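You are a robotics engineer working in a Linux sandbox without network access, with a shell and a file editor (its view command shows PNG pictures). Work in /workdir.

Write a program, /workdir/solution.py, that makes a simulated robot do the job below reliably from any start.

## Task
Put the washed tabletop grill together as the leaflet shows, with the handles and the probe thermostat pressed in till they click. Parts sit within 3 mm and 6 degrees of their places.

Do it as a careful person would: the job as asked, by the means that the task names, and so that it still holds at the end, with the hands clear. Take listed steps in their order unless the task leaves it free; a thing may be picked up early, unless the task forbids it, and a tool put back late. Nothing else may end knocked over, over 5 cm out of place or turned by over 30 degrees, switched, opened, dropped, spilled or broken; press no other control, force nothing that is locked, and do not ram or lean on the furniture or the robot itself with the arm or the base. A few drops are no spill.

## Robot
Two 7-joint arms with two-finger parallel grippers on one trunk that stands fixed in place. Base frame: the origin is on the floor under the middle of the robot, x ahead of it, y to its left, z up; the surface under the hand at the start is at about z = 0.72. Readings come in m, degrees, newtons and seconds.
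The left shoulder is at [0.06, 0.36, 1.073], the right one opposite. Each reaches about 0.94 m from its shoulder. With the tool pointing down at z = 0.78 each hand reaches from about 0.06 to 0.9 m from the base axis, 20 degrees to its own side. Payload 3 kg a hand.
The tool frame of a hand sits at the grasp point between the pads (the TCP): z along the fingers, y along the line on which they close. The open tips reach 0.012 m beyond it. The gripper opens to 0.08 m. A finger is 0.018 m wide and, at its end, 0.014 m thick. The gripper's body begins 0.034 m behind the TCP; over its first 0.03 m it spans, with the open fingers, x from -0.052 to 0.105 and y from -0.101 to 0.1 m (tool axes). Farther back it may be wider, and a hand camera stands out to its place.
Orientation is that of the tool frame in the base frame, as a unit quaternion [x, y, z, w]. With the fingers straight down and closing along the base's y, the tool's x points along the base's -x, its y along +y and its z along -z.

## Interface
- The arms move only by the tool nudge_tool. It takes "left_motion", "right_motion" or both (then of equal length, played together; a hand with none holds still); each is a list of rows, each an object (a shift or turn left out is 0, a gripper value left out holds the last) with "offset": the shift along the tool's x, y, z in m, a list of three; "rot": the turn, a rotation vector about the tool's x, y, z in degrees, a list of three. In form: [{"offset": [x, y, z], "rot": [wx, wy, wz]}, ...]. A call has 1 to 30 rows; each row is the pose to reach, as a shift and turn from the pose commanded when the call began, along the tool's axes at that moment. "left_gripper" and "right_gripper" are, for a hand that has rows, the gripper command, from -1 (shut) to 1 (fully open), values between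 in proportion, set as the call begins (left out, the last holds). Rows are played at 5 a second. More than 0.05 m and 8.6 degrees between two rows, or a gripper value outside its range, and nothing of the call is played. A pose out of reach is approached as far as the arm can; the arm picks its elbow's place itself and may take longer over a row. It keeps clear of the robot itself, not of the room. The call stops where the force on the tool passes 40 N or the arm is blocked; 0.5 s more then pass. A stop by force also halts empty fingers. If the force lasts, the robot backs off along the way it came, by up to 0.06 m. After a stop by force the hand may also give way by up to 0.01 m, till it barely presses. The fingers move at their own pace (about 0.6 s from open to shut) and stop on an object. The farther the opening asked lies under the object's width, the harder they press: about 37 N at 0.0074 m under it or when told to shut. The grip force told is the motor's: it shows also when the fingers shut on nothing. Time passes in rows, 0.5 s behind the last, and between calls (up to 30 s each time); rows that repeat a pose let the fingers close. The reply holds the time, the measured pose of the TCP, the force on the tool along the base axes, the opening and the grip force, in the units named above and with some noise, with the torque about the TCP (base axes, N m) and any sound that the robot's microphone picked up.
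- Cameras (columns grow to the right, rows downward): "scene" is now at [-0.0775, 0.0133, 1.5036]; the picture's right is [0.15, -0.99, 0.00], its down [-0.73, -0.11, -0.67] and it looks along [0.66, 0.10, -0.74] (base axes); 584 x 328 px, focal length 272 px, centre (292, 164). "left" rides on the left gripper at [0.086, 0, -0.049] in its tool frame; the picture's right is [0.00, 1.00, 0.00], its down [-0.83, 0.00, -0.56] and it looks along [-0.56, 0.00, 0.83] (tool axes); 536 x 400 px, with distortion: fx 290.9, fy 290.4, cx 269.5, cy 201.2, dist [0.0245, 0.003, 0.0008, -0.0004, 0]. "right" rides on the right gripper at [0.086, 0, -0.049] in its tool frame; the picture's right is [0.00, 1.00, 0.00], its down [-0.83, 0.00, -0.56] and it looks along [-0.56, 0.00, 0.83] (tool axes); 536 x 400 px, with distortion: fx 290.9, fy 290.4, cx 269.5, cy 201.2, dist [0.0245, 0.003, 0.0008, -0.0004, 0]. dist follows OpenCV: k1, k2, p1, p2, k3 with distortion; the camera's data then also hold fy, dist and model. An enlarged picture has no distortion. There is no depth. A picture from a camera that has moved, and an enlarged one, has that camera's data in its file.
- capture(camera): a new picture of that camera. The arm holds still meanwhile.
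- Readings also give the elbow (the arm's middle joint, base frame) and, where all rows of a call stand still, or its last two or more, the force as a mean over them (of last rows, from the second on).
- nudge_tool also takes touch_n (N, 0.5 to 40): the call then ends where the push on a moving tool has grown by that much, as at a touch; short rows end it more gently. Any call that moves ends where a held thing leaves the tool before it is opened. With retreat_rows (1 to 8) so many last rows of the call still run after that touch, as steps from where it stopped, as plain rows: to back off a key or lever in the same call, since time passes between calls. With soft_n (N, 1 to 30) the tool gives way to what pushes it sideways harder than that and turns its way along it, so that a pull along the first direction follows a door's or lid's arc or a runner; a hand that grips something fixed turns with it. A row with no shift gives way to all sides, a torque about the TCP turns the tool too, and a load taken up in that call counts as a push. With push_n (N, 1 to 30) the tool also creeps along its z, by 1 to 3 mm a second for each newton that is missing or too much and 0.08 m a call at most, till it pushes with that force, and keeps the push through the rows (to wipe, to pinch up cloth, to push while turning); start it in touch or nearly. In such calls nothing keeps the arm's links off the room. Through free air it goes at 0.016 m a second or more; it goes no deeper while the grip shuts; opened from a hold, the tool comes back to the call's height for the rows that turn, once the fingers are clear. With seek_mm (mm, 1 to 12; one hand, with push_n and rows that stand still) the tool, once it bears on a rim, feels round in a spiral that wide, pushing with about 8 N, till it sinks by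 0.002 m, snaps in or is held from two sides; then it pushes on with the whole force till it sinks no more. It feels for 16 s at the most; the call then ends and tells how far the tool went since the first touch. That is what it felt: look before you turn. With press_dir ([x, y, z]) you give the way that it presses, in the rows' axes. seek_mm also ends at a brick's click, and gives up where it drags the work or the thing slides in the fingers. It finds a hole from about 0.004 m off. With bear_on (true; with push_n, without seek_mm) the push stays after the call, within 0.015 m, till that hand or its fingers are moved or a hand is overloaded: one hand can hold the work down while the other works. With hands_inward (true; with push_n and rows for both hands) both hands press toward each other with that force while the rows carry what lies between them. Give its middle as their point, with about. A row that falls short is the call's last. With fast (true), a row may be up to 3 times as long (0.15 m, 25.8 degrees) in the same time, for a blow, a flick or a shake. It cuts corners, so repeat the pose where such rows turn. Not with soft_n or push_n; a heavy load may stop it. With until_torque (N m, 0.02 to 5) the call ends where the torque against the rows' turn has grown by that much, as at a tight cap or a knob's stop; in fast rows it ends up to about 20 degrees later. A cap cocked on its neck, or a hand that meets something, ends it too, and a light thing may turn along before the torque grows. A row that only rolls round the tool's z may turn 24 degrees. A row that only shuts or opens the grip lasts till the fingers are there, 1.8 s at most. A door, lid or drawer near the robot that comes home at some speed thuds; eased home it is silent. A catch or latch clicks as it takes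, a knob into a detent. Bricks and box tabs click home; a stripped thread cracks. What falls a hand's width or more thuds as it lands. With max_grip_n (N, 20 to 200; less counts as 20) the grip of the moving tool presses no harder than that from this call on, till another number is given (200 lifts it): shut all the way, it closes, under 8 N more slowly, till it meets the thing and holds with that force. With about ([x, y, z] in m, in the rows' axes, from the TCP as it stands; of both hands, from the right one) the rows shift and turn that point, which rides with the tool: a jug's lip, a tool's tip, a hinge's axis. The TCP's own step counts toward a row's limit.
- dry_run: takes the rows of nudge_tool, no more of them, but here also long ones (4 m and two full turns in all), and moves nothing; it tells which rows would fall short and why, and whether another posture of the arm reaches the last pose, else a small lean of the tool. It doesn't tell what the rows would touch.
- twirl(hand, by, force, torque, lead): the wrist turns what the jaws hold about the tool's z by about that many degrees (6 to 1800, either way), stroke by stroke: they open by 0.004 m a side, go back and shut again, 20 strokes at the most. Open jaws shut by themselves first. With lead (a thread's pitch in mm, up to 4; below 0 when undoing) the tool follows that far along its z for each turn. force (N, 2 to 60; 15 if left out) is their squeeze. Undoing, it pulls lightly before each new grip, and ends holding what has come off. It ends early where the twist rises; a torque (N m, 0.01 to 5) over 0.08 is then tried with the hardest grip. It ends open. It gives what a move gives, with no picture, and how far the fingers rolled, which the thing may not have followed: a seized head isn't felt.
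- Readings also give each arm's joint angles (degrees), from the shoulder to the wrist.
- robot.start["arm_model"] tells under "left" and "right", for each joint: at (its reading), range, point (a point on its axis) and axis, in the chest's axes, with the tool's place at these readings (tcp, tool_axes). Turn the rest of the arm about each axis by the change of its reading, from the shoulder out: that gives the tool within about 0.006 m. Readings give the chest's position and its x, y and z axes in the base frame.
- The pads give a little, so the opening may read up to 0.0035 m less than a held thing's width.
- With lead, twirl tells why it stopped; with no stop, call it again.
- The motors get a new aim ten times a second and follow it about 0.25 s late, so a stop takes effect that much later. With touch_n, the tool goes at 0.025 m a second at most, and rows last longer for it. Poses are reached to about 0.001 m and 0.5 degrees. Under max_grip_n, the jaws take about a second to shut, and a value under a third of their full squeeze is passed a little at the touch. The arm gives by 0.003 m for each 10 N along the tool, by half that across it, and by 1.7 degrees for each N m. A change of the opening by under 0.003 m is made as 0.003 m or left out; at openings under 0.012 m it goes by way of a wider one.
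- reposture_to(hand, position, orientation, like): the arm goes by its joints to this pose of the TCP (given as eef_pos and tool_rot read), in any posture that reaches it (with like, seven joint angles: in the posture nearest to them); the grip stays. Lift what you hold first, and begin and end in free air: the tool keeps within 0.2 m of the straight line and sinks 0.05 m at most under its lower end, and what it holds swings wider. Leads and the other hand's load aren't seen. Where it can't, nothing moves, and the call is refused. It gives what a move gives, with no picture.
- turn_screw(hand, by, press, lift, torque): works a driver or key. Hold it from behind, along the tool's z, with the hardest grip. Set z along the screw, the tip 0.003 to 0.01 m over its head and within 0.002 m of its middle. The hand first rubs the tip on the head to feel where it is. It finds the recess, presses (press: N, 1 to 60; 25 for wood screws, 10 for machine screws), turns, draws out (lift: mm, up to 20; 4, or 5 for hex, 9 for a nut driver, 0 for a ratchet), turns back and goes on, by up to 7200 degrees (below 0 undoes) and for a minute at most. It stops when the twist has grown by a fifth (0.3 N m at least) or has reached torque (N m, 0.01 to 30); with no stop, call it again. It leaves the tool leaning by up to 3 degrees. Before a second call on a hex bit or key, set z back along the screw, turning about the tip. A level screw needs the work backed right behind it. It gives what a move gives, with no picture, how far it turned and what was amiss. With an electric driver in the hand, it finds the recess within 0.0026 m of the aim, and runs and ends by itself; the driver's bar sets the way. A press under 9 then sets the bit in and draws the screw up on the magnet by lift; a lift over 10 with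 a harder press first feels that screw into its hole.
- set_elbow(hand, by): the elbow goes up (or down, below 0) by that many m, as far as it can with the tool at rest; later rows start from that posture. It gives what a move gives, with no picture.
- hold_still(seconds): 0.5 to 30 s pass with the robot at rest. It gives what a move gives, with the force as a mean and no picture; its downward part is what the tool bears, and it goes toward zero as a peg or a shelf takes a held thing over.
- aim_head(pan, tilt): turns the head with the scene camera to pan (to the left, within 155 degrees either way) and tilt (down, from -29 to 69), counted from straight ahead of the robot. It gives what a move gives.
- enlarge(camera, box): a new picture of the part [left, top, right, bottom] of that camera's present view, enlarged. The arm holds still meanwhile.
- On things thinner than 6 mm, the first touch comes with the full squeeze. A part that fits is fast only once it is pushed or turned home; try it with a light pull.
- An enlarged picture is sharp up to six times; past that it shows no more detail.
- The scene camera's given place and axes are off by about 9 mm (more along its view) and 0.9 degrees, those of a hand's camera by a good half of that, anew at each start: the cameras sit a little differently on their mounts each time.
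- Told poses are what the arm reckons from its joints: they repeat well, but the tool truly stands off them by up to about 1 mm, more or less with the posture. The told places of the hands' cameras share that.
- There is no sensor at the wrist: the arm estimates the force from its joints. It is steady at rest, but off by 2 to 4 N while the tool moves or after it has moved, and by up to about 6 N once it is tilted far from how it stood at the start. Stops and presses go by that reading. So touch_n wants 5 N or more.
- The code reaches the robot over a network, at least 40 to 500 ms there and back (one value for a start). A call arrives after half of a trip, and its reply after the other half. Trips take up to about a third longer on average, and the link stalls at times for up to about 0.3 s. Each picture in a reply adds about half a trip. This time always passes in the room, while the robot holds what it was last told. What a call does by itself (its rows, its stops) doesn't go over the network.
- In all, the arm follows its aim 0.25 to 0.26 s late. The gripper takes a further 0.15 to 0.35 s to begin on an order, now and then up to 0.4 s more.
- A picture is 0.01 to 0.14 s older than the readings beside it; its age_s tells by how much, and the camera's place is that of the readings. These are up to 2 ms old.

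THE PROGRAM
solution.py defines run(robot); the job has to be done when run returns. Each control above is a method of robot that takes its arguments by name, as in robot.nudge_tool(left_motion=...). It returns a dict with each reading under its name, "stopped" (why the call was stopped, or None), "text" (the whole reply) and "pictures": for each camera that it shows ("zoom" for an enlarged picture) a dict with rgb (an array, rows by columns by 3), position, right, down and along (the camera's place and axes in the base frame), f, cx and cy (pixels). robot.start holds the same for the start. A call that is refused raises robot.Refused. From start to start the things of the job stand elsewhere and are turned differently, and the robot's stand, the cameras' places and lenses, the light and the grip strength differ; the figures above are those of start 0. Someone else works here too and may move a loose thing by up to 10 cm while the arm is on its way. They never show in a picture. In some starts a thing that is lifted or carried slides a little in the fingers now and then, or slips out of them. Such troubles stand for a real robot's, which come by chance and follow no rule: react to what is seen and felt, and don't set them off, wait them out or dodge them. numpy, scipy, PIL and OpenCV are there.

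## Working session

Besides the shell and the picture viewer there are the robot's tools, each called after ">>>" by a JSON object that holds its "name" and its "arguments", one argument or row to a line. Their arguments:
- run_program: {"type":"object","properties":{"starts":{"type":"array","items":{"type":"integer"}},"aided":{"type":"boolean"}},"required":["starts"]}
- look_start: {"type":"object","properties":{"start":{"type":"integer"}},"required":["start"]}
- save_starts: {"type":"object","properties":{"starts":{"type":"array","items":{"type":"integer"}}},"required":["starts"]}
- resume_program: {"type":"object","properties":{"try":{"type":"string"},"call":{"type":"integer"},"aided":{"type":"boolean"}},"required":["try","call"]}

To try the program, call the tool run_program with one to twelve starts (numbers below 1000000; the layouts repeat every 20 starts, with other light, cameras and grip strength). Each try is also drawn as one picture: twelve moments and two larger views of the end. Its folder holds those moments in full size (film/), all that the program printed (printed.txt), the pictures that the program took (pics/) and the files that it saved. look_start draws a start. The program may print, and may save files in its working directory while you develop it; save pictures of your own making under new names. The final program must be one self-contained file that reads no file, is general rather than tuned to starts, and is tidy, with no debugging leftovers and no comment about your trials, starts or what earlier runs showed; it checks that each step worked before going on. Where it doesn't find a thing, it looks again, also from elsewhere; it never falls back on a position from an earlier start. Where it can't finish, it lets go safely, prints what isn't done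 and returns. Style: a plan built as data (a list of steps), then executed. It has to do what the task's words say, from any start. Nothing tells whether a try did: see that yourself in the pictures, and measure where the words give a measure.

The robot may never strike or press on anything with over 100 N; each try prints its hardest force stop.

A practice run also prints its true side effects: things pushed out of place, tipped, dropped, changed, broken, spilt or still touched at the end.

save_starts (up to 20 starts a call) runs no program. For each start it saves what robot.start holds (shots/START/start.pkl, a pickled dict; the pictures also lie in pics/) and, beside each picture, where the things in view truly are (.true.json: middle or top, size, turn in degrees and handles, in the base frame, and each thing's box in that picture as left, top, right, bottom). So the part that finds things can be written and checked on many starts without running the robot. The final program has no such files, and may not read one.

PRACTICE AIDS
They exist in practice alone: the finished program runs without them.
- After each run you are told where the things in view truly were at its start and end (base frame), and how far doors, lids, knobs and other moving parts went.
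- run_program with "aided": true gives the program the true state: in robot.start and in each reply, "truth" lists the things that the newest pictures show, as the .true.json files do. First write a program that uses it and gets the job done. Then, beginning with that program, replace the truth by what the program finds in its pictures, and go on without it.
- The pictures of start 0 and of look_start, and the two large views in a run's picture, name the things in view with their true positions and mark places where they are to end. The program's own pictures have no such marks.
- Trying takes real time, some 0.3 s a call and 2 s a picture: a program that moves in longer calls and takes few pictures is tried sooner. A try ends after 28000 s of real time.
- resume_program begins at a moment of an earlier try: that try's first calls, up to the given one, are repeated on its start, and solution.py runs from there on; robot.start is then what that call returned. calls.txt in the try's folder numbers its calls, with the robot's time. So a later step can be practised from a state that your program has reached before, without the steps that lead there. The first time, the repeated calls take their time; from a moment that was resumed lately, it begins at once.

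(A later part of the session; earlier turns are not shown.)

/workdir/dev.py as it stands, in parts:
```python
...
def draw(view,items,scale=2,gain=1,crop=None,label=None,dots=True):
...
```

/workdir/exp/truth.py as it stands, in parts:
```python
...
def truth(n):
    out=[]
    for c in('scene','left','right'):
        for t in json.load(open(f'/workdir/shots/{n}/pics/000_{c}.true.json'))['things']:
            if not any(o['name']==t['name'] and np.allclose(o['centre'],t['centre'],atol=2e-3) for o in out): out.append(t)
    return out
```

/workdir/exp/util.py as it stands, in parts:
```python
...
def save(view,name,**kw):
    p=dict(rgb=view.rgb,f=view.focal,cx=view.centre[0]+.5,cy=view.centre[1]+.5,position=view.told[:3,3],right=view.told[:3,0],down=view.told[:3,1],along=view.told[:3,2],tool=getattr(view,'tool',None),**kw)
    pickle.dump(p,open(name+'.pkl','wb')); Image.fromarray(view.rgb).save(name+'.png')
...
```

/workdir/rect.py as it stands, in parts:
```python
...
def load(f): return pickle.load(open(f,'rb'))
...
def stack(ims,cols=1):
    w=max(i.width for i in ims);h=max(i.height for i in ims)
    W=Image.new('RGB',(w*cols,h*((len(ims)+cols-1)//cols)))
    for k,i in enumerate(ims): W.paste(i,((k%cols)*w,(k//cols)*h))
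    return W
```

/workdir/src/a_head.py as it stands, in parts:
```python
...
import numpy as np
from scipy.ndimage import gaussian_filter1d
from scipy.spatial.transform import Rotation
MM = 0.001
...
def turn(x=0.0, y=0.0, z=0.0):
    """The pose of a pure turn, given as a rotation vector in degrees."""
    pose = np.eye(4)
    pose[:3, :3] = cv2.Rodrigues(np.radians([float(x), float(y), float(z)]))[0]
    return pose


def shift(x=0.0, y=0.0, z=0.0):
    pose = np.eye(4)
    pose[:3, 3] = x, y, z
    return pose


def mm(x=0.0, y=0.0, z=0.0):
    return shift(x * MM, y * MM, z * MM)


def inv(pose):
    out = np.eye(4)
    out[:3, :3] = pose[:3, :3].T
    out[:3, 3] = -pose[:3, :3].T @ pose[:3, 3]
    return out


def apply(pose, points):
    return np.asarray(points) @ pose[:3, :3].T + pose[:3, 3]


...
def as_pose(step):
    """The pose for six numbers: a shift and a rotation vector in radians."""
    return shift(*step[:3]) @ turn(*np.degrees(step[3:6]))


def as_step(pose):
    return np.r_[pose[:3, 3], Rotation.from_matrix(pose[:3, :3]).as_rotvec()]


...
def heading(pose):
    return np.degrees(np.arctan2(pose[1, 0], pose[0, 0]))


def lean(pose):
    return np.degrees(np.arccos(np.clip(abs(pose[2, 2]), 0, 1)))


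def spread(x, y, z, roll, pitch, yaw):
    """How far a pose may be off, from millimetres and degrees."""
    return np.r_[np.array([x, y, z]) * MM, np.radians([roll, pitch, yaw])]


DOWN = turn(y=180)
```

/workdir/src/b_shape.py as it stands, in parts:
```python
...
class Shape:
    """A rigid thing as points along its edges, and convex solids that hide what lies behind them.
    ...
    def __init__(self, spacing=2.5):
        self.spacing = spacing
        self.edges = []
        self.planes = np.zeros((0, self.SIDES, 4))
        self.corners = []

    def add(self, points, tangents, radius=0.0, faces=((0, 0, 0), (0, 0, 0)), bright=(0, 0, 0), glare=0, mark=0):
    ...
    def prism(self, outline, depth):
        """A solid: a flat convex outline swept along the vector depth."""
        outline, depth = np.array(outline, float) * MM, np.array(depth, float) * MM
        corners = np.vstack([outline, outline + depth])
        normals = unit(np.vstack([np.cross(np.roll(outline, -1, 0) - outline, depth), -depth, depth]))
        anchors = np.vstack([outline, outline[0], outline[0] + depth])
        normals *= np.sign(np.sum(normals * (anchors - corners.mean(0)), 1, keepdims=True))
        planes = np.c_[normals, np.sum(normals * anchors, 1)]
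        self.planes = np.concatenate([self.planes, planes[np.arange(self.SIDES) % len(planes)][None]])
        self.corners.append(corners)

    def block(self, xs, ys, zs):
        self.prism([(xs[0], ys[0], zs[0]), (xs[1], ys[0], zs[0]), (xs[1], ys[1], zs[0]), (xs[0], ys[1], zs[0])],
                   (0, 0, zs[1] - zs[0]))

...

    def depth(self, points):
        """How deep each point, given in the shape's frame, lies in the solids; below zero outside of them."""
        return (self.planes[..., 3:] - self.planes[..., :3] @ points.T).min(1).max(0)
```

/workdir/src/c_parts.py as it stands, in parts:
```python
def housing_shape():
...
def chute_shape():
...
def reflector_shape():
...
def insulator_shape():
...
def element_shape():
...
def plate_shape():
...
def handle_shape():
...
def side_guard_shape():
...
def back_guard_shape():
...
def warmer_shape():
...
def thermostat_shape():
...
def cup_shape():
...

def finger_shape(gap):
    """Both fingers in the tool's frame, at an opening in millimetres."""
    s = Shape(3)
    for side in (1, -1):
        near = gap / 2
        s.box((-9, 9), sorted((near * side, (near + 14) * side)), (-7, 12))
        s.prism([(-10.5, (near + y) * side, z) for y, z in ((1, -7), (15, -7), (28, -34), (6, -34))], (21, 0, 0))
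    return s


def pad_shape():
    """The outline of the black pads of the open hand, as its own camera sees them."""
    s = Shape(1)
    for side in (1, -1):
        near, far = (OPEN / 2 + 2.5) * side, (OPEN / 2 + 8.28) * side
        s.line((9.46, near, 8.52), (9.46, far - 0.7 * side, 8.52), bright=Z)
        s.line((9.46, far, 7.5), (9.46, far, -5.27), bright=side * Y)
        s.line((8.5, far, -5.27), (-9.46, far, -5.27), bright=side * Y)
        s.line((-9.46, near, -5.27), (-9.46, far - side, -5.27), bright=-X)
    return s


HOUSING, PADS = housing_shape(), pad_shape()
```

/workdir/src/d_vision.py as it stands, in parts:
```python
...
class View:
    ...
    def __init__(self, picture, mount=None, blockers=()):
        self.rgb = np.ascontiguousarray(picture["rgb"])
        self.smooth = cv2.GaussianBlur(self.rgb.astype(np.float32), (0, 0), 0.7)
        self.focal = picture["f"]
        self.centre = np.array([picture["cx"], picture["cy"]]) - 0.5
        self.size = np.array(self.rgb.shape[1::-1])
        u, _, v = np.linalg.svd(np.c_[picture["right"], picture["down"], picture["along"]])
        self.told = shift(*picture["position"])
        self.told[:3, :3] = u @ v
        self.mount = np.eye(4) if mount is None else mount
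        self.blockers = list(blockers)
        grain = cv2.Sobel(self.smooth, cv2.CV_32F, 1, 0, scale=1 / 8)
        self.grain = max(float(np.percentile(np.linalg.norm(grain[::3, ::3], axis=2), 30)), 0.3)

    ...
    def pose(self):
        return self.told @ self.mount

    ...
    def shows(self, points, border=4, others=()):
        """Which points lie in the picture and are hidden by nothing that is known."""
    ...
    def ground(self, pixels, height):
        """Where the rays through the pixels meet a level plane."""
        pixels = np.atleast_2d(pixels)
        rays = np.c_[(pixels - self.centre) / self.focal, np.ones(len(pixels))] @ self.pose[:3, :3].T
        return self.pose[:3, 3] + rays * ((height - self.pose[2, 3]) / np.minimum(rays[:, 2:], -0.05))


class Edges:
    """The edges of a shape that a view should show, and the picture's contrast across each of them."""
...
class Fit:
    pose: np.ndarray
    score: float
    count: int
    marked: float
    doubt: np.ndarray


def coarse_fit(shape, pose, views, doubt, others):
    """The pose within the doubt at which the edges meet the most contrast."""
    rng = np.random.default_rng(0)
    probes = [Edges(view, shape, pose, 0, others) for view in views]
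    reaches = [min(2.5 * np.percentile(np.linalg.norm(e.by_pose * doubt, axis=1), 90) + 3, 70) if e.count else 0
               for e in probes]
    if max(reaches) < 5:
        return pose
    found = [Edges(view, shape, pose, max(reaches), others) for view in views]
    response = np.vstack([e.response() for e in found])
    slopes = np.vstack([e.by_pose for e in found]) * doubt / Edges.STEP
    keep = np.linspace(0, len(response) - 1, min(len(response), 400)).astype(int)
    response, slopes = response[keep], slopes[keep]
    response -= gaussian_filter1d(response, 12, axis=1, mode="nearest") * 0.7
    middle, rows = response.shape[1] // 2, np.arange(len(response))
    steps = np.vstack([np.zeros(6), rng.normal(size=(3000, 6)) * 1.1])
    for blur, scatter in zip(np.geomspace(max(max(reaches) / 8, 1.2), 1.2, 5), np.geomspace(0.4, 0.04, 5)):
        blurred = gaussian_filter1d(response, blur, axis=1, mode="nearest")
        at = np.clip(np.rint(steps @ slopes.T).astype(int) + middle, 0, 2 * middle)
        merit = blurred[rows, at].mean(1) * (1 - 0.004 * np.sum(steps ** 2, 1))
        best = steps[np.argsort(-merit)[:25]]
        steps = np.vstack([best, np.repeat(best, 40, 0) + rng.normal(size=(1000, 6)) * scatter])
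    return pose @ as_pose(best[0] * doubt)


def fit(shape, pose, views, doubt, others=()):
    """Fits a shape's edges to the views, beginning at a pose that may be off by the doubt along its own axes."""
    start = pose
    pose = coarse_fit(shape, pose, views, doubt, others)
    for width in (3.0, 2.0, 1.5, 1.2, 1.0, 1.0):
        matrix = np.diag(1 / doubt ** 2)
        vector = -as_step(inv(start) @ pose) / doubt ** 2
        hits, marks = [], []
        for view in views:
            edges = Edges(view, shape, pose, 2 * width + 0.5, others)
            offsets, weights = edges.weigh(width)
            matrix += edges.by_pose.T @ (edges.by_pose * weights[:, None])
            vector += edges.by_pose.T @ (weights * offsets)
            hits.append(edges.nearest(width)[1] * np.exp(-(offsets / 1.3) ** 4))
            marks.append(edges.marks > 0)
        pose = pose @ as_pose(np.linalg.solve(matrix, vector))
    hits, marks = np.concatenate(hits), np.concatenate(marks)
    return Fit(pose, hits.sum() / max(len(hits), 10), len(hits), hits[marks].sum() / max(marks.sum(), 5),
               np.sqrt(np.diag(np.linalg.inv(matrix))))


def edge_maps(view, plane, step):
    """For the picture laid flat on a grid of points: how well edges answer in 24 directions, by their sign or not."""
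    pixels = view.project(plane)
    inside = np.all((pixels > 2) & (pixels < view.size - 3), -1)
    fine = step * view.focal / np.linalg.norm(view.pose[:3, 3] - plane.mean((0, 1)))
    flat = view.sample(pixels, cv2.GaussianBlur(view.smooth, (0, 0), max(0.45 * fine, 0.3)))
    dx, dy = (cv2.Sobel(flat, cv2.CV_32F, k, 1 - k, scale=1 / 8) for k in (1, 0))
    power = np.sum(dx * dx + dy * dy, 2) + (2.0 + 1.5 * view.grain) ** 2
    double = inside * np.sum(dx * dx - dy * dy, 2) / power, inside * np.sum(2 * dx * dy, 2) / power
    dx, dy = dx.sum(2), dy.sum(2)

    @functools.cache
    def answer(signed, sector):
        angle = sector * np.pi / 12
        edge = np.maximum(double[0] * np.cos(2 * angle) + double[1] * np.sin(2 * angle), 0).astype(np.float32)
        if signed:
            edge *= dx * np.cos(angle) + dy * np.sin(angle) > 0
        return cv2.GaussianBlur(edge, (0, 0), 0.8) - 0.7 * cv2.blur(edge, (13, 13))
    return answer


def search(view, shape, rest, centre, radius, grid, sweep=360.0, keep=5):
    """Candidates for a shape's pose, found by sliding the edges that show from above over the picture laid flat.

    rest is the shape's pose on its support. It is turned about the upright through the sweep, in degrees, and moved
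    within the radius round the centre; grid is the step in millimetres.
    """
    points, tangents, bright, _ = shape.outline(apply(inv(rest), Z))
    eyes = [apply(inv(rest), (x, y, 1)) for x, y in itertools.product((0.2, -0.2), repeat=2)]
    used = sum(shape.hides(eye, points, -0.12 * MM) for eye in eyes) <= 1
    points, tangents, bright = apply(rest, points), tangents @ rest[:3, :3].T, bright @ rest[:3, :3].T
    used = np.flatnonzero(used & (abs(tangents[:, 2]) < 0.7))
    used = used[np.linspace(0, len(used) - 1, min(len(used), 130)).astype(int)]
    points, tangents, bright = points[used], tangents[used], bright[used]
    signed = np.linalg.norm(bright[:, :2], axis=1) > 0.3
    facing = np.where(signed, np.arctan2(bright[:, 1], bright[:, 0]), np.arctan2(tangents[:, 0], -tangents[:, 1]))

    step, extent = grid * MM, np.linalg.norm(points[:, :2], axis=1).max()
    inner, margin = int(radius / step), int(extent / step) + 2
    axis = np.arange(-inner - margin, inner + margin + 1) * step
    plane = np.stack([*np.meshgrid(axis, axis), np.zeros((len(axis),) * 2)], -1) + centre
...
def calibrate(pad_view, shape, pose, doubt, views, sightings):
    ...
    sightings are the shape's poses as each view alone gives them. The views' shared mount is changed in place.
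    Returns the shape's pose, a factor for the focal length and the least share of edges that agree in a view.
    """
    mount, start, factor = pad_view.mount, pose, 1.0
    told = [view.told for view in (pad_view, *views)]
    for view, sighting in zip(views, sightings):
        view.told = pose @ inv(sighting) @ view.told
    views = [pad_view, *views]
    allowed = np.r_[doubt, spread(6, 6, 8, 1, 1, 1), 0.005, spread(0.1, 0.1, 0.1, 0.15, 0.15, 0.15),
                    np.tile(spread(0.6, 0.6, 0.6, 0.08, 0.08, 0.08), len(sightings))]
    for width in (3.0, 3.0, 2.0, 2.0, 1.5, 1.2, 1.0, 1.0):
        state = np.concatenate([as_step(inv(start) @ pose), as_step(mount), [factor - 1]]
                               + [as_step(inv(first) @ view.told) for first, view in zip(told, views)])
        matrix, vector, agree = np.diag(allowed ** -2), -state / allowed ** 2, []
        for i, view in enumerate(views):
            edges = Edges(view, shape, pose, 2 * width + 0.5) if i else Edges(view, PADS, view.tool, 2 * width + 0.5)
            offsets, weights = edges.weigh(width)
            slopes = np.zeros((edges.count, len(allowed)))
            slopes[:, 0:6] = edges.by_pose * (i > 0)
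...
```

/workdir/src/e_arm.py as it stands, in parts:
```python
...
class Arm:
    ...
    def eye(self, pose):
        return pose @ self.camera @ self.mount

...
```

View /workdir/tmp/m.png

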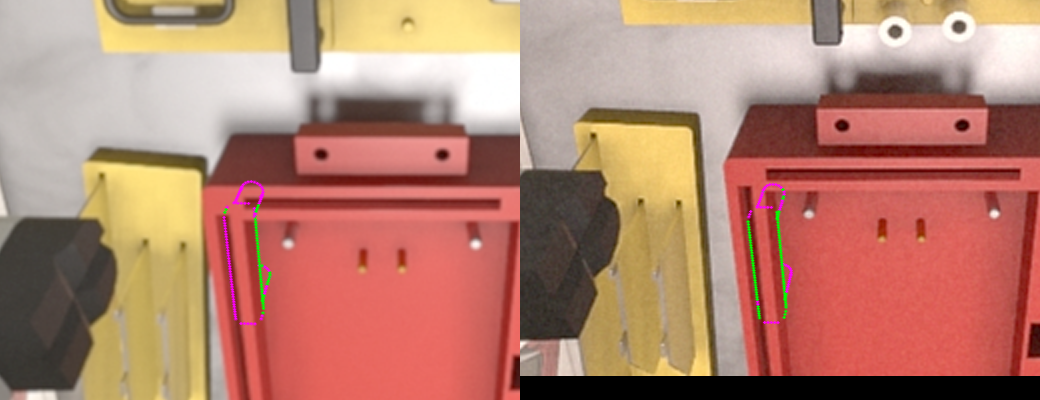

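```bash
cd /workdir; python3 - <<'E'
s=open('src/a_head.py').read()
a=s.index('def spread'); b=s.index('DOWN = ')
s=s[:a]+'''def spread(x, y, z, roll, pitch, yaw, about=np.eye(4)):
    """How far a pose may be off: millimetres along, and degrees round, the axes of a frame given in that pose."""
    axes, point = about[:3, :3], about[:3, 3]
    steps = np.block([[axes, np.cross(point, axes.T).T], [np.zeros((3, 3)), axes]])
    return steps * np.r_[np.array([x, y, z]) * MM, np.radians([roll, pitch, yaw])]


def turns(*angles):
    return [turn(z=angle) for angle in angles]


'''+s[b:]
s=s.replace("from scipy.ndimage","from scipy.linalg import block_diag\nfrom scipy.ndimage")
open('src/a_head.py','w').write(s)

s=open('src/d_vision.py').read()
s=s.replace("np.linalg.norm(e.by_pose * doubt, axis=1)","np.linalg.norm(e.by_pose @ doubt, axis=1)")
s=s.replace("np.vstack([e.by_pose for e in found]) * doubt / Edges.STEP","np.vstack([e.by_pose for e in found]) @ doubt / Edges.STEP")
s=s.replace("as_pose(best[0] * doubt)","as_pose(doubt @ best[0])")
s=s.replace('''that may be off by the doubt along its own axes."""
    start = pose
''','''that may be off by the doubt."""
    start, trust = pose, np.linalg.inv(doubt @ doubt.T)
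''')
s=s.replace('''        matrix = np.diag(1 / doubt ** 2)
        vector = -as_step(inv(start) @ pose) / doubt ** 2
''','''        matrix, vector = trust.copy(), -trust @ as_step(inv(start) @ pose)
''')
s=s.replace('''    return Fit(pose, hits.sum() / max(len(hits), 10), len(hits), hits[marks].sum() / max(marks.sum(), 5),
               np.sqrt(np.diag(np.linalg.inv(matrix))))''','''    return Fit(pose, hits.sum() / max(len(hits), 20), len(hits), hits[marks].sum() / max(marks.sum(), 5))''')
s=s.replace("    marked: float\n    doubt: np.ndarray\n","    marked: float\n")
s=s.replace('''    allowed = np.r_[doubt, spread(6, 6, 8, 1, 1, 1), 0.005, spread(0.1, 0.1, 0.1, 0.15, 0.15, 0.15),
                    np.tile(spread(0.6, 0.6, 0.6, 0.08, 0.08, 0.08), len(sightings))]
''','''    allowed = np.diag(block_diag(doubt, spread(6, 6, 8, 1, 1, 1), 0.005, spread(0.1, 0.1, 0.1, 0.15, 0.15, 0.15),
                                 *[spread(0.6, 0.6, 0.6, 0.08, 0.08, 0.08)] * len(sightings)))
''')
open('src/d_vision.py','w').write(s)

s=open('src/b_shape.py').read()
s=s.replace("        self.corners = []\n","        self.frame = np.zeros((0, 3))\n        self.filling = np.zeros((0, 3))\n")
s=s.replace("        self.corners.append(corners)\n",'''        bottom, top = np.split(corners, 2)
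        for a, b in zip([*bottom, *top, *bottom], [*np.roll(bottom, 1, 0), *np.roll(top, 1, 0), *top]):
            self.frame = np.vstack([self.frame, np.linspace(a, b, int(np.linalg.norm(b - a) / 0.008) + 2)])
        self.filling = np.vstack([self.filling, 0.6 * corners + 0.4 * corners.mean(0)])
''')
a=s.index("    def depth(")
s=s[:a]+'''    @functools.cached_property
    def bounds(self):
        return np.array([self.frame.min(0), self.frame.max(0)])

    @property
    def middle(self):
        return self.bounds.mean(0)

    def distance(self, points, most):
        """How far the nearest of the points, given in the shape's frame, is from the solids; below zero within."""
        points = points[np.all((points > self.bounds[0] - most) & (points < self.bounds[1] + most), 1)]
        return (self.planes[..., :3] @ points.T - self.planes[..., 3:]).max(1).min(initial=most)


def room_between(bodies, others, most=0.02):
    """The least distance between two lists of (shape, pose), as far as it is under most."""
    for (a, pose_a), (b, pose_b) in itertools.product(bodies, others):
        relative = inv(pose_a) @ pose_b
        most = min(most, a.distance(apply(relative, b.frame), max(most, 0)),
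                   b.distance(apply(inv(relative), a.frame), max(most, 0)))
    return most


'''
open('src/b_shape.py','w').write(s)

s=open('src/c_parts.py').read()
a=s.index("def finger_shape"); b=s.index("def pad_shape")
s=s[:a]+'''@functools.cache
def finger_shape(gap):
    """Both fingers in the tool's frame, at an opening in whole millimetres."""
    s = Shape(3)
    for side in (1, -1):
        near = gap / 2
        s.block((-9, 9), sorted((near * side, (near + 14) * side)), (-7, 12))
        s.prism([(-10.5, (near + y) * side, z) for y, z in ((1, -7), (15, -7), (28, -34), (6, -34))], (21, 0, 0))
    return s


def palm_shape():
    """The gripper's body with its camera and the wrist, with a little to spare."""
    s = Shape()
    s.block((-55, 42), (-104, 104), (-120, -31))
    s.block((42, 108), (-35, 35), (-90, -31))
    s.block((-65, 65), (-65, 65), (-260, -120))
    return s


def surroundings_shape():
    """The table and the leaflet's stand behind the rack, in the housing's frame."""
    s = Shape()
    s.block((-300, 300), (-700, 700), (-20, 0))
    s.prism([(237, -310, 0), (237, 140, 0), (400, 140, 270), (400, -310, 270)], (20, 0, 0))
    return s


'''+s[b:]
s=s.replace("HOUSING, PADS = housing_shape(), pad_shape()","HOUSING, PADS, PALM, SURROUNDINGS = housing_shape(), pad_shape(), palm_shape(), surroundings_shape()")
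open('src/c_parts.py','w').write(s)
E
cat > src/f_kinds.py <<'E'
# ---------------------------------------------------------------------------------------------------------- kinds

@dataclass(eq=False)
class Hold:
    """The tool's pose in a part's frame, the part's width there, and how wide the hand opens round it."""
    pose: np.ndarray
    width: float
    opening: int
    cost: float


def holds(point, yaws, width, opening, tilts=(0,), rolls=(0,), cost=0.0):
    """Holds at a point. At yaw 0 the fingers close along the part's y; a tilt above 0 raises the camera."""
    return [Hold(mm(*point) @ turn(z=yaw) @ DOWN @ turn(y=tilt) @ turn(x=roll), width, opening,
                 cost + abs(tilt - tilts[0]) / 15 + abs(roll - rolls[0]) / 8)
            for yaw, tilt, roll in itertools.product(yaws, tilts, rolls)]


@dataclass(eq=False)
class Kind:
    name: str
    shape: Shape
    holds: list
    grid: float                                                  # the step at which pictures are searched, mm
    count: int = 1
    twins: list = field(default_factory=lambda: turns(0))        # turns after which it is the same
    rests: list = field(default_factory=lambda: [np.eye(4)])     # how it may lie on a level top
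    tone: tuple = (0.0, 9.0)                                     # its brightness against that of the picture
    drop: float = 0.0                                            # how far it may slide into its seat by itself, mm
    speed: float = 1.0

    @property
    def sweep(self):
        return 360 / sum(twin[2, 2] > 0 for twin in self.twins)


HALF_TURN = turns(0, 180)
END_FOR_END = mm(z=26) @ turn(x=180)

CHUTE = Kind("grease chute", chute_shape(), holds((0, 0, 29), [0], 40, 52, (0, 15, -15, 30, -30)), 1.0,
             twins=HALF_TURN, drop=12)
REFLECTOR = Kind("heat reflector", reflector_shape(), holds((0, 0, 16), [90, -90], 3, 24, (0, 15, -15), (0, 10, -10)),
                 2.0, speed=0.7)
INSULATOR = Kind("insulator", insulator_shape(),
                 holds((0, 0, 28), [0], 18, 28, (0, 15, -15, 30, -30))
                 + holds((-7, 0, 22), [0], 18, 30, [-50], cost=4) + holds((-4.5, 0, 13), [0], 18, 30, [-90], cost=1),
                 1.0, count=4, twins=[t @ end for t in turns(*range(0, 360, 15)) for end in (np.eye(4), END_FOR_END)],
                 rests=[np.eye(4), mm(z=9) @ turn(y=90)], drop=11)
ELEMENT = Kind("heating element", element_shape(), holds((0, 0, 17), [90, -90], 44, 54, (0, 15, -15), (0, 10, -10)),
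               1.5, speed=0.7)
PLATE = Kind("cooking plate", plate_shape(), holds((79, 0, 21.5), [-90], 5, 20, rolls=[12])
             + holds((79, 0, 21.5), [90], 5, 20, rolls=[-12]), 2.5, speed=0.5)
HANDLE = Kind("carrying handle", handle_shape(), holds((0, 0, 42), [0], 16, 26, (0, 15, -15, 30, -30), (0, 10, -10)),
              1.5, count=2, twins=HALF_TURN)
SIDE_GUARD = Kind("sloped splash guard", side_guard_shape(),
                  holds((8, 0, 60), [0, 180], 2, 12, (0, 15, -15), (0, 8, -8, 15, -15)), 1.5, count=2, speed=0.8)
BACK_GUARD = Kind("long splash guard", back_guard_shape(),
                  holds((0, 0, 68), [0], 2, 12, (0, 15, -15), (0, 8, -8, 15, -15)), 2.0, twins=HALF_TURN, speed=0.8)
WARMER = Kind("bun warmer", warmer_shape(), holds((0, 0, 17), [90], 46, 54, (0, 15, -15, 30, -30), (0, 10, -10)), 2.0,
              twins=HALF_TURN, speed=0.8)
THERMOSTAT = Kind("probe thermostat", thermostat_shape(), holds((-32, 0, 18), [180], 40, 52, (35, 25))
                  + holds((-32, 0, 18), [0, 180], 40, 52, (0, 15, -15)), 1.5)
CUP = Kind("grease cup", cup_shape(), holds((-46, 0, 19), [180], 22, 34, (35, 25))
           + holds((-43, 0, 17), [0, 180], 22, 34), 2.0)


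E
cat > exp/t.py <<'E'
from exp.find1 import *
for k in (CHUTE,PLATE,INSULATOR): print(k.name,len(k.shape.frame),k.shape.bounds*1000,k.sweep)
print(len(HOUSING.frame),len(SURROUNDINGS.frame),len(PALM.frame))
t=time.time()
for i in range(100): r=room_between([(PALM,mm(55,95,80)@DOWN),(finger_shape(24),mm(55,95,80)@DOWN)],[(HOUSING,np.eye(4)),(SURROUNDINGS,np.eye(4))]+[(PLATE.shape,mm(0,400,0))]*12)
print(r,(time.time()-t)*10,'ms')
E
OMP_NUM_THREADS=1 ./py exp/t.py
```

```text
grease chute 104 [[ -9. -20.   0.]
 [  9.  20.  26.]] 180.0
cooking plate 760 [[ -81. -120.   10.]
 [  81.  120.   26.]] 360.0
insulator 72 [[-9. -9.  0.]
 [ 9.  9. 26.]] 15.0
1448 1444 556
0.006000000000000005 2.0603060722351074 ms
```

```bash
cd /workdir; python3 - <<'E'
s=open('src/f_kinds.py').read()
a=s.index("    @property\n    def sweep"); b=s.index("HALF_TURN = ")
s=s[:a].rstrip()+"\n\n\n"+s[b:]
open('src/f_kinds.py','w').write(s)
s=open('src/d_vision.py').read()
s=s.replace('''    return Fit(pose, hits.sum() / max(len(hits), 20), len(hits), hits[marks].sum() / max(marks.sum(), 5))''','''    weights = 1 + marks * 0.3 * len(hits) / max(marks.sum(), 8)
    return Fit(pose, hits @ weights / max(weights.sum(), 30), len(hits))''')
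s=s.replace("    count: int\n    marked: float\n","    count: int\n")
open('src/d_vision.py','w').write(s)
E
cat > src/g_bench.py <<'E'
# ---------------------------------------------------------------------------------------------------------- bench

@dataclass(eq=False)
class Part:
    kind: Kind
    pose: np.ndarray
    seated: bool = False
    failed: list = field(default_factory=list)      # holds with which it could not be taken

    @property
    def body(self):
        return self.kind.shape, self.pose

    @property
    def middle(self):
        return apply(self.pose, self.kind.shape.middle)


def upright_at(shape, pose):
    """The base's axes at a shape's middle, in the shape's own frame."""
    return inv(pose) @ shift(*apply(pose, shape.middle))


def tone(shape, pose, views, others):
    """A shape's brightness against that of the pictures, and how strongly it is coloured."""
    colours = []
    for view in views:
        points = apply(pose, shape.filling)
        points = points[view.shows(points, others=others)]
        if len(points):
            colours += list(view.colours(points) / view.usual)
    if not colours:
        return 0.0, 1.0
    colour = np.median(colours, 0)
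    return colour.mean(), np.ptp(colour) / max(colour.max(), 0.5)


class Bench:
    """What is known of the table: where the housing stands and where the parts are."""
    GOOD = 0.62

    def __init__(self, housing):
        self.housing = housing
        self.table = housing
        self.parts = []

    def bodies(self, but=None):
        return [(HOUSING, self.housing)] + [part.body for part in self.parts if part is not but]

    def room(self, bodies, but=None, most=0.02):
        return room_between(bodies, self.bodies(but) + [(SURROUNDINGS, self.table)], most)

    def missing(self, kind):
        return kind.count - sum(part.kind is kind for part in self.parts)

    def candidates(self, kind, views):
        """Fits of a kind's shape to the likeliest places in the views."""
        shape, others, fits = kind.shape, self.bodies(), []
        for view, rest in itertools.product(views, kind.rests):
            rest = shift(*-apply(rest, shape.middle)[:2]) @ rest
            sweep = 360 / sum((rest @ twin @ inv(rest))[2, 2] > 0.99 for twin in kind.twins)
            centre = view.ground(view.centre, self.table[2, 3] + 4 * MM)[0]
            radius = 0.7 * np.linalg.norm(view.pose[:3, 3] - centre) * view.size[0] / view.focal / 1.8
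            for pose in search(view, shape, rest, centre, radius, kind.grid, sweep, 4 + kind.count):
                about = upright_at(shape, pose)
                for start in [pose, pose @ about @ turn(z=180) @ inv(about)][:1 + (sweep > 180)]:
                    if room_between([(shape, start)], others) > -4 * MM:
                        fits.append(fit(shape, start, views, spread(2, 2, 3, 2, 2, 2, upright_at(shape, start)), others))
        return sorted(fits, key=lambda found: -found.score)
E
python3 - <<'E'
s=open('/workdir/src/d_vision.py').read()
s=s.replace('''        grain = cv2.Sobel''','''        self.usual = float(np.median(self.smooth[::3, ::3].max(2)))
        grain = cv2.Sobel''')
open('/workdir/src/d_vision.py','w').write(s)
E
cat > exp/find2.py <<'E'
from exp.cal2 import *
def SV(n,names):
    out=[]
    for nm in names:
        try: v=V(f'009_start{n}',nm)
        except Exception: continue
        v.tool=v.p['tool']; v.blockers=[(finger_shape(80),v.tool)]; out.append(v)
    return out
def one(n):
    B=Bench(pickle.load(open(f'runs/009_start{n}/H.p','rb'))); out=[]
    for names,kinds in((('a3_l','b3_l'),(PLATE,REFLECTOR)),(('a4_l','b4_l'),(BACK_GUARD,SIDE_GUARD)),(('a1_r','b1_r','a2_r'),(CUP,THERMOSTAT,ELEMENT,WARMER,HANDLE,CHUTE,INSULATOR))):
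        views=SV(n,names)
        for k in kinds:
            t0=time.time(); T=[t for t in truth(n%20) if t['name']==k.name]; s=''; wrong=0
            for f in B.candidates(k,views):
                if room_between([(k.shape,f.pose)],B.bodies())<-2*MM: continue
                p=apply(f.pose,k.shape.middle); d=[np.linalg.norm(p-t['centre'])*1000 for t in T] or [0 if B.missing(k) else 99]
                ok=min(d)<(9 if k is PLATE else 6); dy=0
                if ok and T and k is not INSULATOR:
                    per=360/len(k.twins); dy=(heading(f.pose)-T[np.argmin(d)]['yaw']-(0 if 'guard' in k.name else 90)+per/2)%per-per/2; ok=abs(dy)<5
                if not ok:
                    wrong+=1
                    if wrong>2: continue
                s+=' %s%s%.2f/%d/%.2f/%.2f'%('+' if ok else '-','L' if lean(f.pose)>45 else '',f.score,f.count,*tone(k.shape,f.pose,views,B.bodies()))
                if ok: B.parts.append(Part(k,f.pose))
            out.append((k.name,'%d %s miss%d %.0fs'%(n,s,B.missing(k),time.time()-t0)))
    return out
if __name__=='__main__':
    from multiprocessing import Pool
    cv2.setNumThreads(1)
    R=Pool(2).map(one,eval(sys.argv[1]))
    for i in range(len(R[0])):
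        print(R[0][i][0])
        for r in R: print(' ',r[i][1])
E
OMP_NUM_THREADS=1 ./py exp/find2.py "range(20,30)" > tmp/f.txt; cat tmp/f.txt
```

```text
cooking plate
  20  +0.84/1246/0.43/0.10 +0.84/1245/0.00/1.00 -0.57/1265/0.00/1.00 -0.56/1263/0.00/1.00 miss-1 2s
  21  +0.84/1169/0.42/0.20 +0.84/1168/0.00/1.00 -0.59/1185/0.00/1.00 -0.59/1185/0.00/1.00 miss-1 2s
  22  +0.94/1202/0.39/0.08 +0.94/1202/0.00/1.00 -0.65/1218/0.00/1.00 -0.65/1218/0.00/1.00 miss-1 2s
  23  +0.89/1266/0.40/0.33 +0.89/1266/0.00/1.00 -0.62/1273/0.00/1.00 -0.61/1273/0.00/1.00 miss-1 2s
  24  +0.90/1237/0.39/0.11 +0.89/1237/0.00/1.00 +0.64/1232/0.48/0.40 -0.63/1252/0.00/1.00 -0.63/1252/0.00/1.00 miss-2 2s
  25  +0.86/1185/0.44/0.18 +0.86/1185/0.00/1.00 -0.58/1200/0.00/1.00 -0.58/1200/0.00/1.00 miss-1 2s
  26  +0.83/1285/0.41/0.12 +0.83/1285/0.00/1.00 -0.57/1299/0.00/1.00 -0.57/1299/0.00/1.00 miss-1 2s
  27  +0.90/1240/0.46/0.08 +0.90/1240/0.00/1.00 -0.63/1257/0.00/1.00 -0.63/1257/0.00/1.00 miss-1 2s
  28  +0.94/1168/0.40/0.18 +0.94/1168/0.00/1.00 -0.66/1182/0.00/1.00 -0.66/1182/0.00/1.00 miss-1 2s
  29  +0.95/1180/0.38/0.06 +0.95/1180/0.00/1.00 -0.67/1194/0.00/1.00 -0.67/1194/0.00/1.00 miss-1 2s
heat reflector
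  20  +0.80/1418/0.92/0.13 +0.79/1418/0.00/1.00 -0.58/1418/0.00/1.00 -0.57/1418/0.00/1.00 miss-1 2s
  21  +0.81/1410/0.89/0.12 +0.81/1409/0.00/1.00 -0.60/1410/0.00/1.00 -0.60/1410/0.00/1.00 miss-1 2s
  22  +0.79/1418/0.92/0.11 +0.79/1418/0.00/1.00 -0.58/1418/0.00/1.00 -0.58/1418/0.00/1.00 miss-1 3s
  23  +0.75/1418/0.84/0.24 +0.75/1372/0.00/1.00 -0.53/1372/0.00/1.00 -0.53/1371/0.00/1.00 miss-1 2s
  24  +0.78/1415/0.88/0.10 +0.77/1415/0.00/1.00 -0.57/1415/0.00/1.00 -0.57/1415/0.00/1.00 miss-1 3s
  25  +0.80/1401/0.88/0.16 +0.80/1401/0.00/1.00 -0.57/1401/0.00/1.00 -0.57/1401/0.00/1.00 miss-1 2s
  26  +0.75/1414/0.96/0.13 +0.75/1418/0.00/1.00 -0.54/1414/0.00/1.00 -0.53/1414/0.00/1.00 miss-1 3s
  27  +0.79/1371/0.90/0.04 +0.78/1371/0.00/1.00 -0.58/1371/0.00/1.00 -0.55/1371/0.00/1.00 miss-1 2s
  28  +0.81/1314/0.85/0.18 +0.81/1314/0.00/1.00 -0.58/1315/0.00/1.00 -0.58/1314/0.00/1.00 miss-1 2s
  29  +0.77/1377/0.92/0.07 +0.76/1376/0.00/1.00 -0.57/1377/0.00/1.00 -0.56/1377/0.00/1.00 miss-1 2s
long splash guard
  20  +0.82/432/0.58/0.66 +0.82/432/0.00/1.00 +0.82/432/0.00/1.00 -0.55/412/0.58/0.41 -0.54/437/0.73/0.64 miss-2 1s
  21  +0.87/425/0.51/0.72 -0.60/386/0.92/0.08 -0.58/375/0.92/0.08 miss0 1s
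  22  +0.88/418/0.56/0.66 -0.57/417/0.60/0.61 -0.57/434/0.60/0.62 miss0 1s
  23  +0.82/403/0.48/0.73 +0.81/403/0.00/1.00 -0.59/387/0.00/1.00 -0.58/387/0.00/1.00 miss-1 1s
  24  +0.85/361/0.58/0.63 -0.54/381/0.97/0.04 -0.51/375/0.63/0.55 miss0 1s
  25  +0.70/425/0.58/0.66 -0.54/426/0.66/0.65 -0.52/434/0.70/0.63 miss0 1s
  26  +0.80/361/0.62/0.63 +0.80/361/0.00/1.00 -0.52/377/0.69/0.66 -0.51/367/0.68/0.63 miss-1 1s
  27  +0.82/413/0.64/0.61 +0.65/414/0.67/0.60 -0.60/419/0.67/0.60 -0.55/404/0.89/0.18 miss-1 1s
  28  +0.84/422/0.63/0.67 +0.83/423/0.00/1.00 -0.71/420/0.68/0.56 -0.61/408/0.68/0.58 miss-1 1s
  29  +0.91/404/0.60/0.66 -0.62/372/0.70/0.34 -0.57/383/0.77/0.62 miss0 1s
sloped splash guard
  20  +0.87/444/0.46/0.60 -0.76/139/1.49/0.08 -0.63/188/1.47/0.09 miss1 2s
  21  -0.70/164/1.47/0.12 -0.67/188/1.46/0.12 miss2 1s
  22  +0.92/439/0.41/0.50 +0.89/444/0.52/0.57 -0.75/31/0.84/0.02 -0.71/93/1.63/0.04 miss0 2s
  23  -0.62/298/1.19/0.22 -0.57/251/1.34/0.23 miss2 2s
  24  -0.75/158/1.52/0.05 -0.75/129/1.61/0.05 miss2 2s
  25  -0.79/124/1.50/0.10 -0.75/168/1.53/0.09 miss2 1s
  26  -0.68/233/1.33/0.10 -0.65/150/1.40/0.10 miss2 1s
  27  -0.80/110/1.58/0.02 -0.77/151/1.50/0.02 miss2 2s
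  28  -0.82/79/0.54/0.20 -0.79/63/1.03/0.07 miss2 2s
  29  +0.91/440/0.62/0.55 -0.71/158/1.48/0.05 -0.57/302/1.40/0.05 miss1 1s
grease cup
  20  +0.89/584/0.43/0.05 +0.89/584/0.00/1.00 +0.89/584/0.00/1.00 -0.35/647/0.83/0.59 -0.31/546/0.91/0.64 miss-2 3s
  21  +0.76/593/0.30/0.15 +0.76/593/0.00/1.00 +0.76/593/0.00/1.00 -0.46/625/0.60/0.62 -0.46/625/0.60/0.62 miss-2 3s
  22  +0.83/599/0.42/0.01 +0.83/599/0.00/1.00 +0.83/600/0.00/1.00 -0.42/483/0.82/0.58 -0.34/558/0.78/0.60 miss-2 3s
  23  +0.79/637/0.34/0.16 +0.79/632/0.00/1.00 +0.79/635/0.00/1.00 -0.32/488/0.70/0.43 -0.29/456/0.74/0.30 miss-2 3s
  24  +0.79/620/0.39/0.06 +0.79/620/0.00/1.00 +0.78/620/0.00/1.00 -0.39/646/0.79/0.48 -0.38/660/0.66/0.55 miss-2 3s
  25  +0.75/636/0.35/0.02 +0.75/633/0.00/1.00 +0.73/624/0.00/1.00 -0.39/353/0.70/0.05 -0.30/481/1.02/0.49 miss-2 2s
  26  +0.76/643/0.43/0.03 +0.64/622/0.30/0.43 +0.64/622/0.00/1.00 -0.41/609/0.71/0.53 -0.40/662/0.75/0.57 miss-2 3s
  27  +0.88/586/0.40/0.15 +0.88/586/0.00/1.00 +0.88/586/0.00/1.00 -0.48/600/0.58/0.63 -0.48/600/0.58/0.63 miss-2 3s
  28  +0.83/606/0.44/0.04 +0.83/606/0.00/1.00 +0.83/606/0.00/1.00 -0.41/514/0.64/0.38 -0.36/581/0.79/0.53 miss-2 3s
  29  +0.88/585/0.44/0.02 +0.88/585/0.00/1.00 +0.88/585/0.00/1.00 -0.43/628/0.58/0.52 -0.42/590/0.84/0.54 miss-2 3s
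probe thermostat
  20  +0.89/447/1.16/0.16 -0.89/447/0.00/1.00 -0.67/396/1.34/0.03 miss0 3s
  21  +0.92/512/1.10/0.21 -0.92/512/0.00/1.00 -0.91/513/0.00/1.00 miss0 3s
  22  +0.87/462/1.15/0.12 -0.87/462/0.00/1.00 -0.62/410/1.43/0.01 miss0 3s
  23  +0.88/473/1.17/0.24 -0.87/472/0.88/0.42 -0.68/435/1.36/0.13 miss0 3s
  24  +0.90/514/1.22/0.05 -0.90/514/0.00/1.00 -0.89/514/0.00/1.00 miss0 3s
  25  +0.84/479/1.20/0.06 -0.84/479/0.00/1.00 -0.84/479/0.00/1.00 miss0 3s
  26  +0.88/471/1.16/0.09 -0.88/471/0.00/1.00 -0.67/425/1.47/0.04 miss0 3s
  27  +0.91/474/1.20/0.19 -0.90/474/0.00/1.00 -0.90/474/0.00/1.00 miss0 3s
  28  +0.86/462/1.09/0.10 -0.86/462/0.00/1.00 -0.62/421/1.50/0.04 miss0 3s
  29  +0.91/475/1.24/0.10 -0.91/475/0.00/1.00 -0.91/475/0.00/1.00 miss0 3s
heating element
  20  +0.82/1254/0.45/0.35 +0.82/1254/0.00/1.00 +0.82/1254/0.00/1.00 -0.45/407/0.62/0.54 -0.44/1275/0.80/0.60 miss-2 5s
  21  +0.88/1263/0.38/0.45 +0.88/1263/0.00/1.00 +0.88/1263/0.00/1.00 -0.47/1294/0.91/0.68 -0.44/514/0.64/0.63 miss-2 5s
  22  +0.81/1011/0.42/0.25 +0.81/1010/0.00/1.00 +0.81/1011/0.00/1.00 -0.56/450/0.40/0.61 -0.49/535/0.98/0.62 miss-2 4s
  23  +0.82/1041/0.41/0.32 +0.82/1041/0.00/1.00 -0.61/532/0.46/0.64 -0.44/706/0.96/0.69 miss-1 4s
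  24  +0.86/1059/0.45/0.24 +0.86/1059/0.00/1.00 +0.86/1059/0.00/1.00 -0.62/364/0.45/0.60 -0.39/537/1.04/0.59 miss-2 5s
  25  +0.74/863/0.42/0.15 -0.50/521/0.58/0.54 -0.46/494/0.95/0.61 miss0 4s
  26  +0.85/1256/0.43/0.29 +0.85/1256/0.00/1.00 +0.85/1256/0.00/1.00 -0.44/285/0.67/0.11 -0.42/1253/0.91/0.62 miss-2 5s
  27  +0.88/1240/0.41/0.42 +0.88/1241/0.00/1.00 +0.88/1241/0.00/1.00 -0.50/1261/0.74/0.65 -0.48/1260/0.97/0.58 miss-2 5s
  28  +0.75/1266/0.43/0.27 +0.75/1266/0.00/1.00 +0.75/1266/0.00/1.00 -0.42/578/0.88/0.58 -0.40/641/0.52/0.54 miss-2 5s
  29  +0.85/1175/0.43/0.25 +0.85/1175/0.00/1.00 +0.85/1175/0.00/1.00 -0.43/614/1.04/0.60 -0.41/1255/0.62/0.52 miss-2 5s
bun warmer
  20  +0.74/839/0.81/0.10 -0.45/838/0.84/0.11 -0.44/860/0.78/0.05 miss0 2s
  21  +0.79/957/0.82/0.19 +0.78/960/0.62/0.38 -0.64/951/1.07/0.68 -0.64/990/0.95/0.54 miss-1 2s
  22  +0.73/921/0.86/0.07 -0.59/943/0.84/0.05 -0.55/932/1.04/0.40 miss0 3s
  23  +0.67/796/0.77/0.21 +0.66/796/0.00/1.00 -0.47/1559/0.78/0.62 -0.44/1547/0.79/0.61 miss-1 2s
  24  +0.71/972/0.90/0.03 +0.69/968/1.04/0.05 -0.64/976/0.98/0.52 -0.63/286/0.38/0.09 miss-1 2s
  25  -0.42/1576/0.68/0.52 -0.42/1582/0.68/0.48 miss1 2s
  26  +0.70/826/0.86/0.04 -0.39/756/0.76/0.01 -0.37/684/0.91/0.01 miss0 2s
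  27  +0.78/1013/0.85/0.24 +0.74/1008/0.95/0.42 -0.65/1086/1.05/0.56 -0.65/1086/1.05/0.56 miss-1 3s
  28  +0.79/1114/0.87/0.09 +0.79/1114/0.00/1.00 -0.65/1112/1.13/0.60 -0.65/1112/1.15/0.61 miss-1 3s
  29  +0.80/1089/0.87/0.09 +0.80/1089/0.00/1.00 -0.66/1096/1.04/0.55 -0.66/1100/1.12/0.60 miss-1 2s
carrying handle
  20  +0.87/390/0.32/0.24 +0.86/408/0.37/0.28 +0.85/404/0.00/1.00 -0.71/126/0.12/0.10 -0.68/129/0.19/0.10 miss-1 1s
  21  +0.90/428/0.28/0.31 +0.89/409/0.27/0.36 -0.71/135/0.11/0.13 -0.64/110/0.09/0.11 miss0 1s
  22  +0.85/407/0.33/0.20 +0.83/392/0.32/0.18 -0.73/134/0.13/0.07 -0.72/134/0.16/0.08 miss0 1s
  23  +0.89/407/0.34/0.31 +0.89/408/0.00/1.00 +0.88/392/0.29/0.26 -0.72/133/0.15/0.14 -0.70/131/0.19/0.19 miss-1 1s
  24  +0.90/404/0.35/0.10 +0.88/391/0.32/0.09 -0.71/133/0.20/0.01 -0.67/114/0.16/0.02 miss0 1s
  25  +0.84/408/0.33/0.12 +0.82/392/0.29/0.09 -0.73/133/0.16/0.04 -0.72/134/0.20/0.05 miss0 1s
  26  +0.91/407/0.35/0.14 +0.91/407/0.00/1.00 +0.90/393/0.33/0.07 +0.89/393/0.00/1.00 -0.70/133/0.19/0.06 -0.68/135/0.15/0.06 miss-2 1s
  27  +0.90/393/0.30/0.26 +0.89/407/0.34/0.30 -0.74/132/0.13/0.13 -0.72/134/0.15/0.14 miss0 1s
  28  +0.88/404/0.35/0.21 +0.87/394/0.31/0.14 -0.72/132/0.12/0.05 -0.71/132/0.15/0.07 miss0 1s
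  29  +0.91/408/0.35/0.16 +0.90/392/0.34/0.12 +0.90/392/0.00/1.00 -0.70/133/0.18/0.07 -0.70/135/0.17/0.06 miss-1 1s
grease chute
  20  +0.76/585/0.55/0.45 +0.76/584/0.00/1.00 -0.49/210/0.18/0.11 -0.47/238/0.12/0.11 miss-1 2s
  21  +0.89/599/0.50/0.41 +0.89/600/0.00/1.00 +0.89/599/0.00/1.00 -0.67/57/0.64/0.69 -0.64/568/0.44/0.52 miss-2 2s
  22  +0.77/597/0.62/0.26 +0.76/584/0.00/1.00 +0.76/584/0.00/1.00 -0.59/210/0.56/0.56 -0.57/203/0.53/0.55 miss-2 2s
  23  +0.82/577/0.56/0.36 +0.77/589/0.00/1.00 -0.63/33/0.78/0.49 -0.61/480/0.62/0.70 miss-1 2s
  24  +0.88/551/0.67/0.14 +0.87/551/0.00/1.00 +0.87/549/0.00/1.00 +0.87/550/0.00/1.00 -0.52/443/0.68/0.60 -0.49/236/0.18/0.04 miss-3 2s
  25  +0.82/653/0.65/0.09 +0.82/654/0.00/1.00 +0.82/654/0.00/1.00 -0.55/422/0.65/0.55 -0.54/477/0.72/0.59 miss-2 2s
  26  +0.83/579/0.68/0.16 +0.83/576/0.00/1.00 +0.82/577/0.00/1.00 -0.59/209/0.19/0.08 -0.58/212/0.11/0.07 miss-2 2s
  27  +0.80/405/1.09/0.11 +0.80/405/0.00/1.00 +0.80/406/0.00/1.00 -0.59/210/0.16/0.15 -0.54/460/0.68/0.67 miss-2 2s
  28  +0.85/580/0.54/0.25 +0.84/581/0.00/1.00 +0.84/582/0.00/1.00 +0.83/575/0.00/1.00 -0.59/518/0.56/0.56 -0.53/426/0.66/0.62 miss-3 2s
  29  +0.89/591/0.63/0.18 +0.88/576/0.00/1.00 +0.88/576/0.00/1.00 -0.67/33/0.00/1.00 -0.52/121/0.96/0.04 miss-2 2s
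insulator
  20  +0.88/300/1.14/0.17 +0.88/324/0.96/0.35 +0.88/300/0.00/1.00 +0.88/299/0.00/1.00 +0.88/325/0.00/1.00 +0.87/326/0.00/1.00 +0.87/304/0.96/0.36 +0.87/304/0.00/1.00 +0.87/190/1.28/0.05 +0.87/302/0.00/1.00 +0.86/190/0.00/1.00 -L0.62/99/0.18/0.06 -L0.57/191/0.54/0.62 miss-7 3s
  21  +0.93/304/0.94/0.41 +0.93/304/0.00/1.00 +0.93/304/0.00/1.00 +0.92/299/0.86/0.25 +0.92/299/0.00/1.00 +0.92/300/0.00/1.00 +0.91/296/0.90/0.24 +0.91/297/0.00/1.00 +0.91/296/0.00/1.00 +0.88/338/0.99/0.39 +0.87/339/0.00/1.00 -L0.72/99/0.20/0.14 -L0.57/155/0.45/0.70 miss-7 3s
  22  +0.84/301/1.10/0.13 +0.84/300/0.00/1.00 +0.84/301/0.00/1.00 +0.83/339/1.08/0.22 +0.83/337/0.00/1.00 +0.82/335/1.09/0.29 +0.82/333/0.00/1.00 +0.82/335/0.00/1.00 +L0.71/214/1.50/0.06 -L0.49/61/0.80/0.52 -L0.49/112/0.11/0.07 miss-5 3s
  23  +0.90/300/1.16/0.28 +0.90/300/0.00/1.00 +0.90/299/0.00/1.00 +0.88/313/0.98/0.32 +0.88/312/0.00/1.00 +0.87/309/0.00/1.00 +0.85/336/1.05/0.33 +0.85/338/0.00/1.00 +0.81/303/1.10/0.23 +0.81/304/0.00/1.00 +0.81/304/0.00/1.00 -L0.73/99/0.22/0.15 -L0.59/187/0.53/0.68 miss-7 3s
  24  +0.89/301/1.21/0.04 +0.89/301/0.00/1.00 +0.89/301/0.00/1.00 +0.88/302/1.18/0.05 +0.88/302/0.00/1.00 +0.88/301/0.00/1.00 +0.87/339/1.12/0.14 +0.87/339/0.00/1.00 -L0.73/99/0.25/0.02 -L0.59/183/0.57/0.59 miss-4 3s
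  25  +0.85/300/1.14/0.08 +0.85/300/0.00/1.00 +0.84/300/0.00/1.00 +0.84/330/1.07/0.10 +0.84/321/0.00/1.00 +0.82/302/1.05/0.09 +0.82/303/0.00/1.00 +0.82/302/0.00/1.00 +0.82/313/0.00/1.00 +0.78/315/1.11/0.21 +0.78/315/0.00/1.00 -L0.72/99/0.30/0.04 -L0.57/188/0.55/0.62 miss-7 3s
  26  +0.93/300/1.22/0.08 +0.92/300/0.00/1.00 +0.92/300/0.00/1.00 +0.89/329/1.16/0.13 +0.89/331/0.00/1.00 +0.89/331/0.00/1.00 +0.87/338/1.11/0.17 +0.87/338/0.00/1.00 +L0.60/212/1.46/0.03 -L0.56/99/0.25/0.04 -L0.56/148/0.70/0.62 miss-5 3s
  27  +0.89/302/1.09/0.27 +0.89/301/0.00/1.00 +0.89/301/0.00/1.00 +0.88/338/1.01/0.33 +0.88/339/0.00/1.00 +0.86/330/1.07/0.39 +0.86/330/0.00/1.00 +0.85/301/0.99/0.34 +0.84/303/0.00/1.00 +0.84/304/0.00/1.00 -L0.72/99/0.20/0.11 -L0.72/80/1.12/0.67 miss-6 4s
  28  +0.88/338/1.11/0.24 +0.88/338/0.00/1.00 +0.87/340/0.00/1.00 +0.85/302/1.04/0.15 +0.85/302/0.00/1.00 +0.84/302/0.00/1.00 +0.83/301/1.07/0.10 +0.83/300/0.00/1.00 +0.81/301/0.00/1.00 +L0.72/215/1.51/0.03 -L0.60/186/0.59/0.60 -L0.60/160/0.84/0.62 miss-6 3s
  29  +0.93/301/1.22/0.10 +0.93/300/0.00/1.00 +0.93/299/0.00/1.00 +0.91/331/1.14/0.14 +0.90/331/0.00/1.00 +0.90/328/0.00/1.00 +0.89/338/1.11/0.19 +0.89/338/0.00/1.00 +0.86/302/1.17/0.07 +0.86/302/0.00/1.00 +0.86/302/0.00/1.00 -L0.73/99/0.27/0.03 -0.63/40/0.30/0.33 miss-7 3s
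```

```bash
cd /workdir; cat > exp/t.py <<'E'
from exp.find2 import *
ims=[]
v=SV(24,['a1_r'])[0]; H=pickle.load(open('runs/009_start24/H.p','rb')); B=Bench(H)
f=[f for f in B.candidates(INSULATOR,SV(24,('a1_r','b1_r','a2_r'))) if lean(f.pose)>45][0]; print(f.pose[:3,3]-H[:3,3])
for v in SV(24,('a1_r','b1_r')): ims.append(draw(v,[(INSULATOR.shape,f.pose)],scale=1,gain=1.3))
ims.append(Image.fromarray(SV(25,['a2_r'])[0].rgb))
for v in SV(21,('a4_l','b4_l')): ims.append(Image.fromarray(v.rgb))
ims.append(Image.fromarray(SV(26,['b1_r'])[0].rgb))
stack(ims,3).save('tmp/m.png')
E
./py exp/t.py
```

```text
[-0.11 -0.61  0.01]
```

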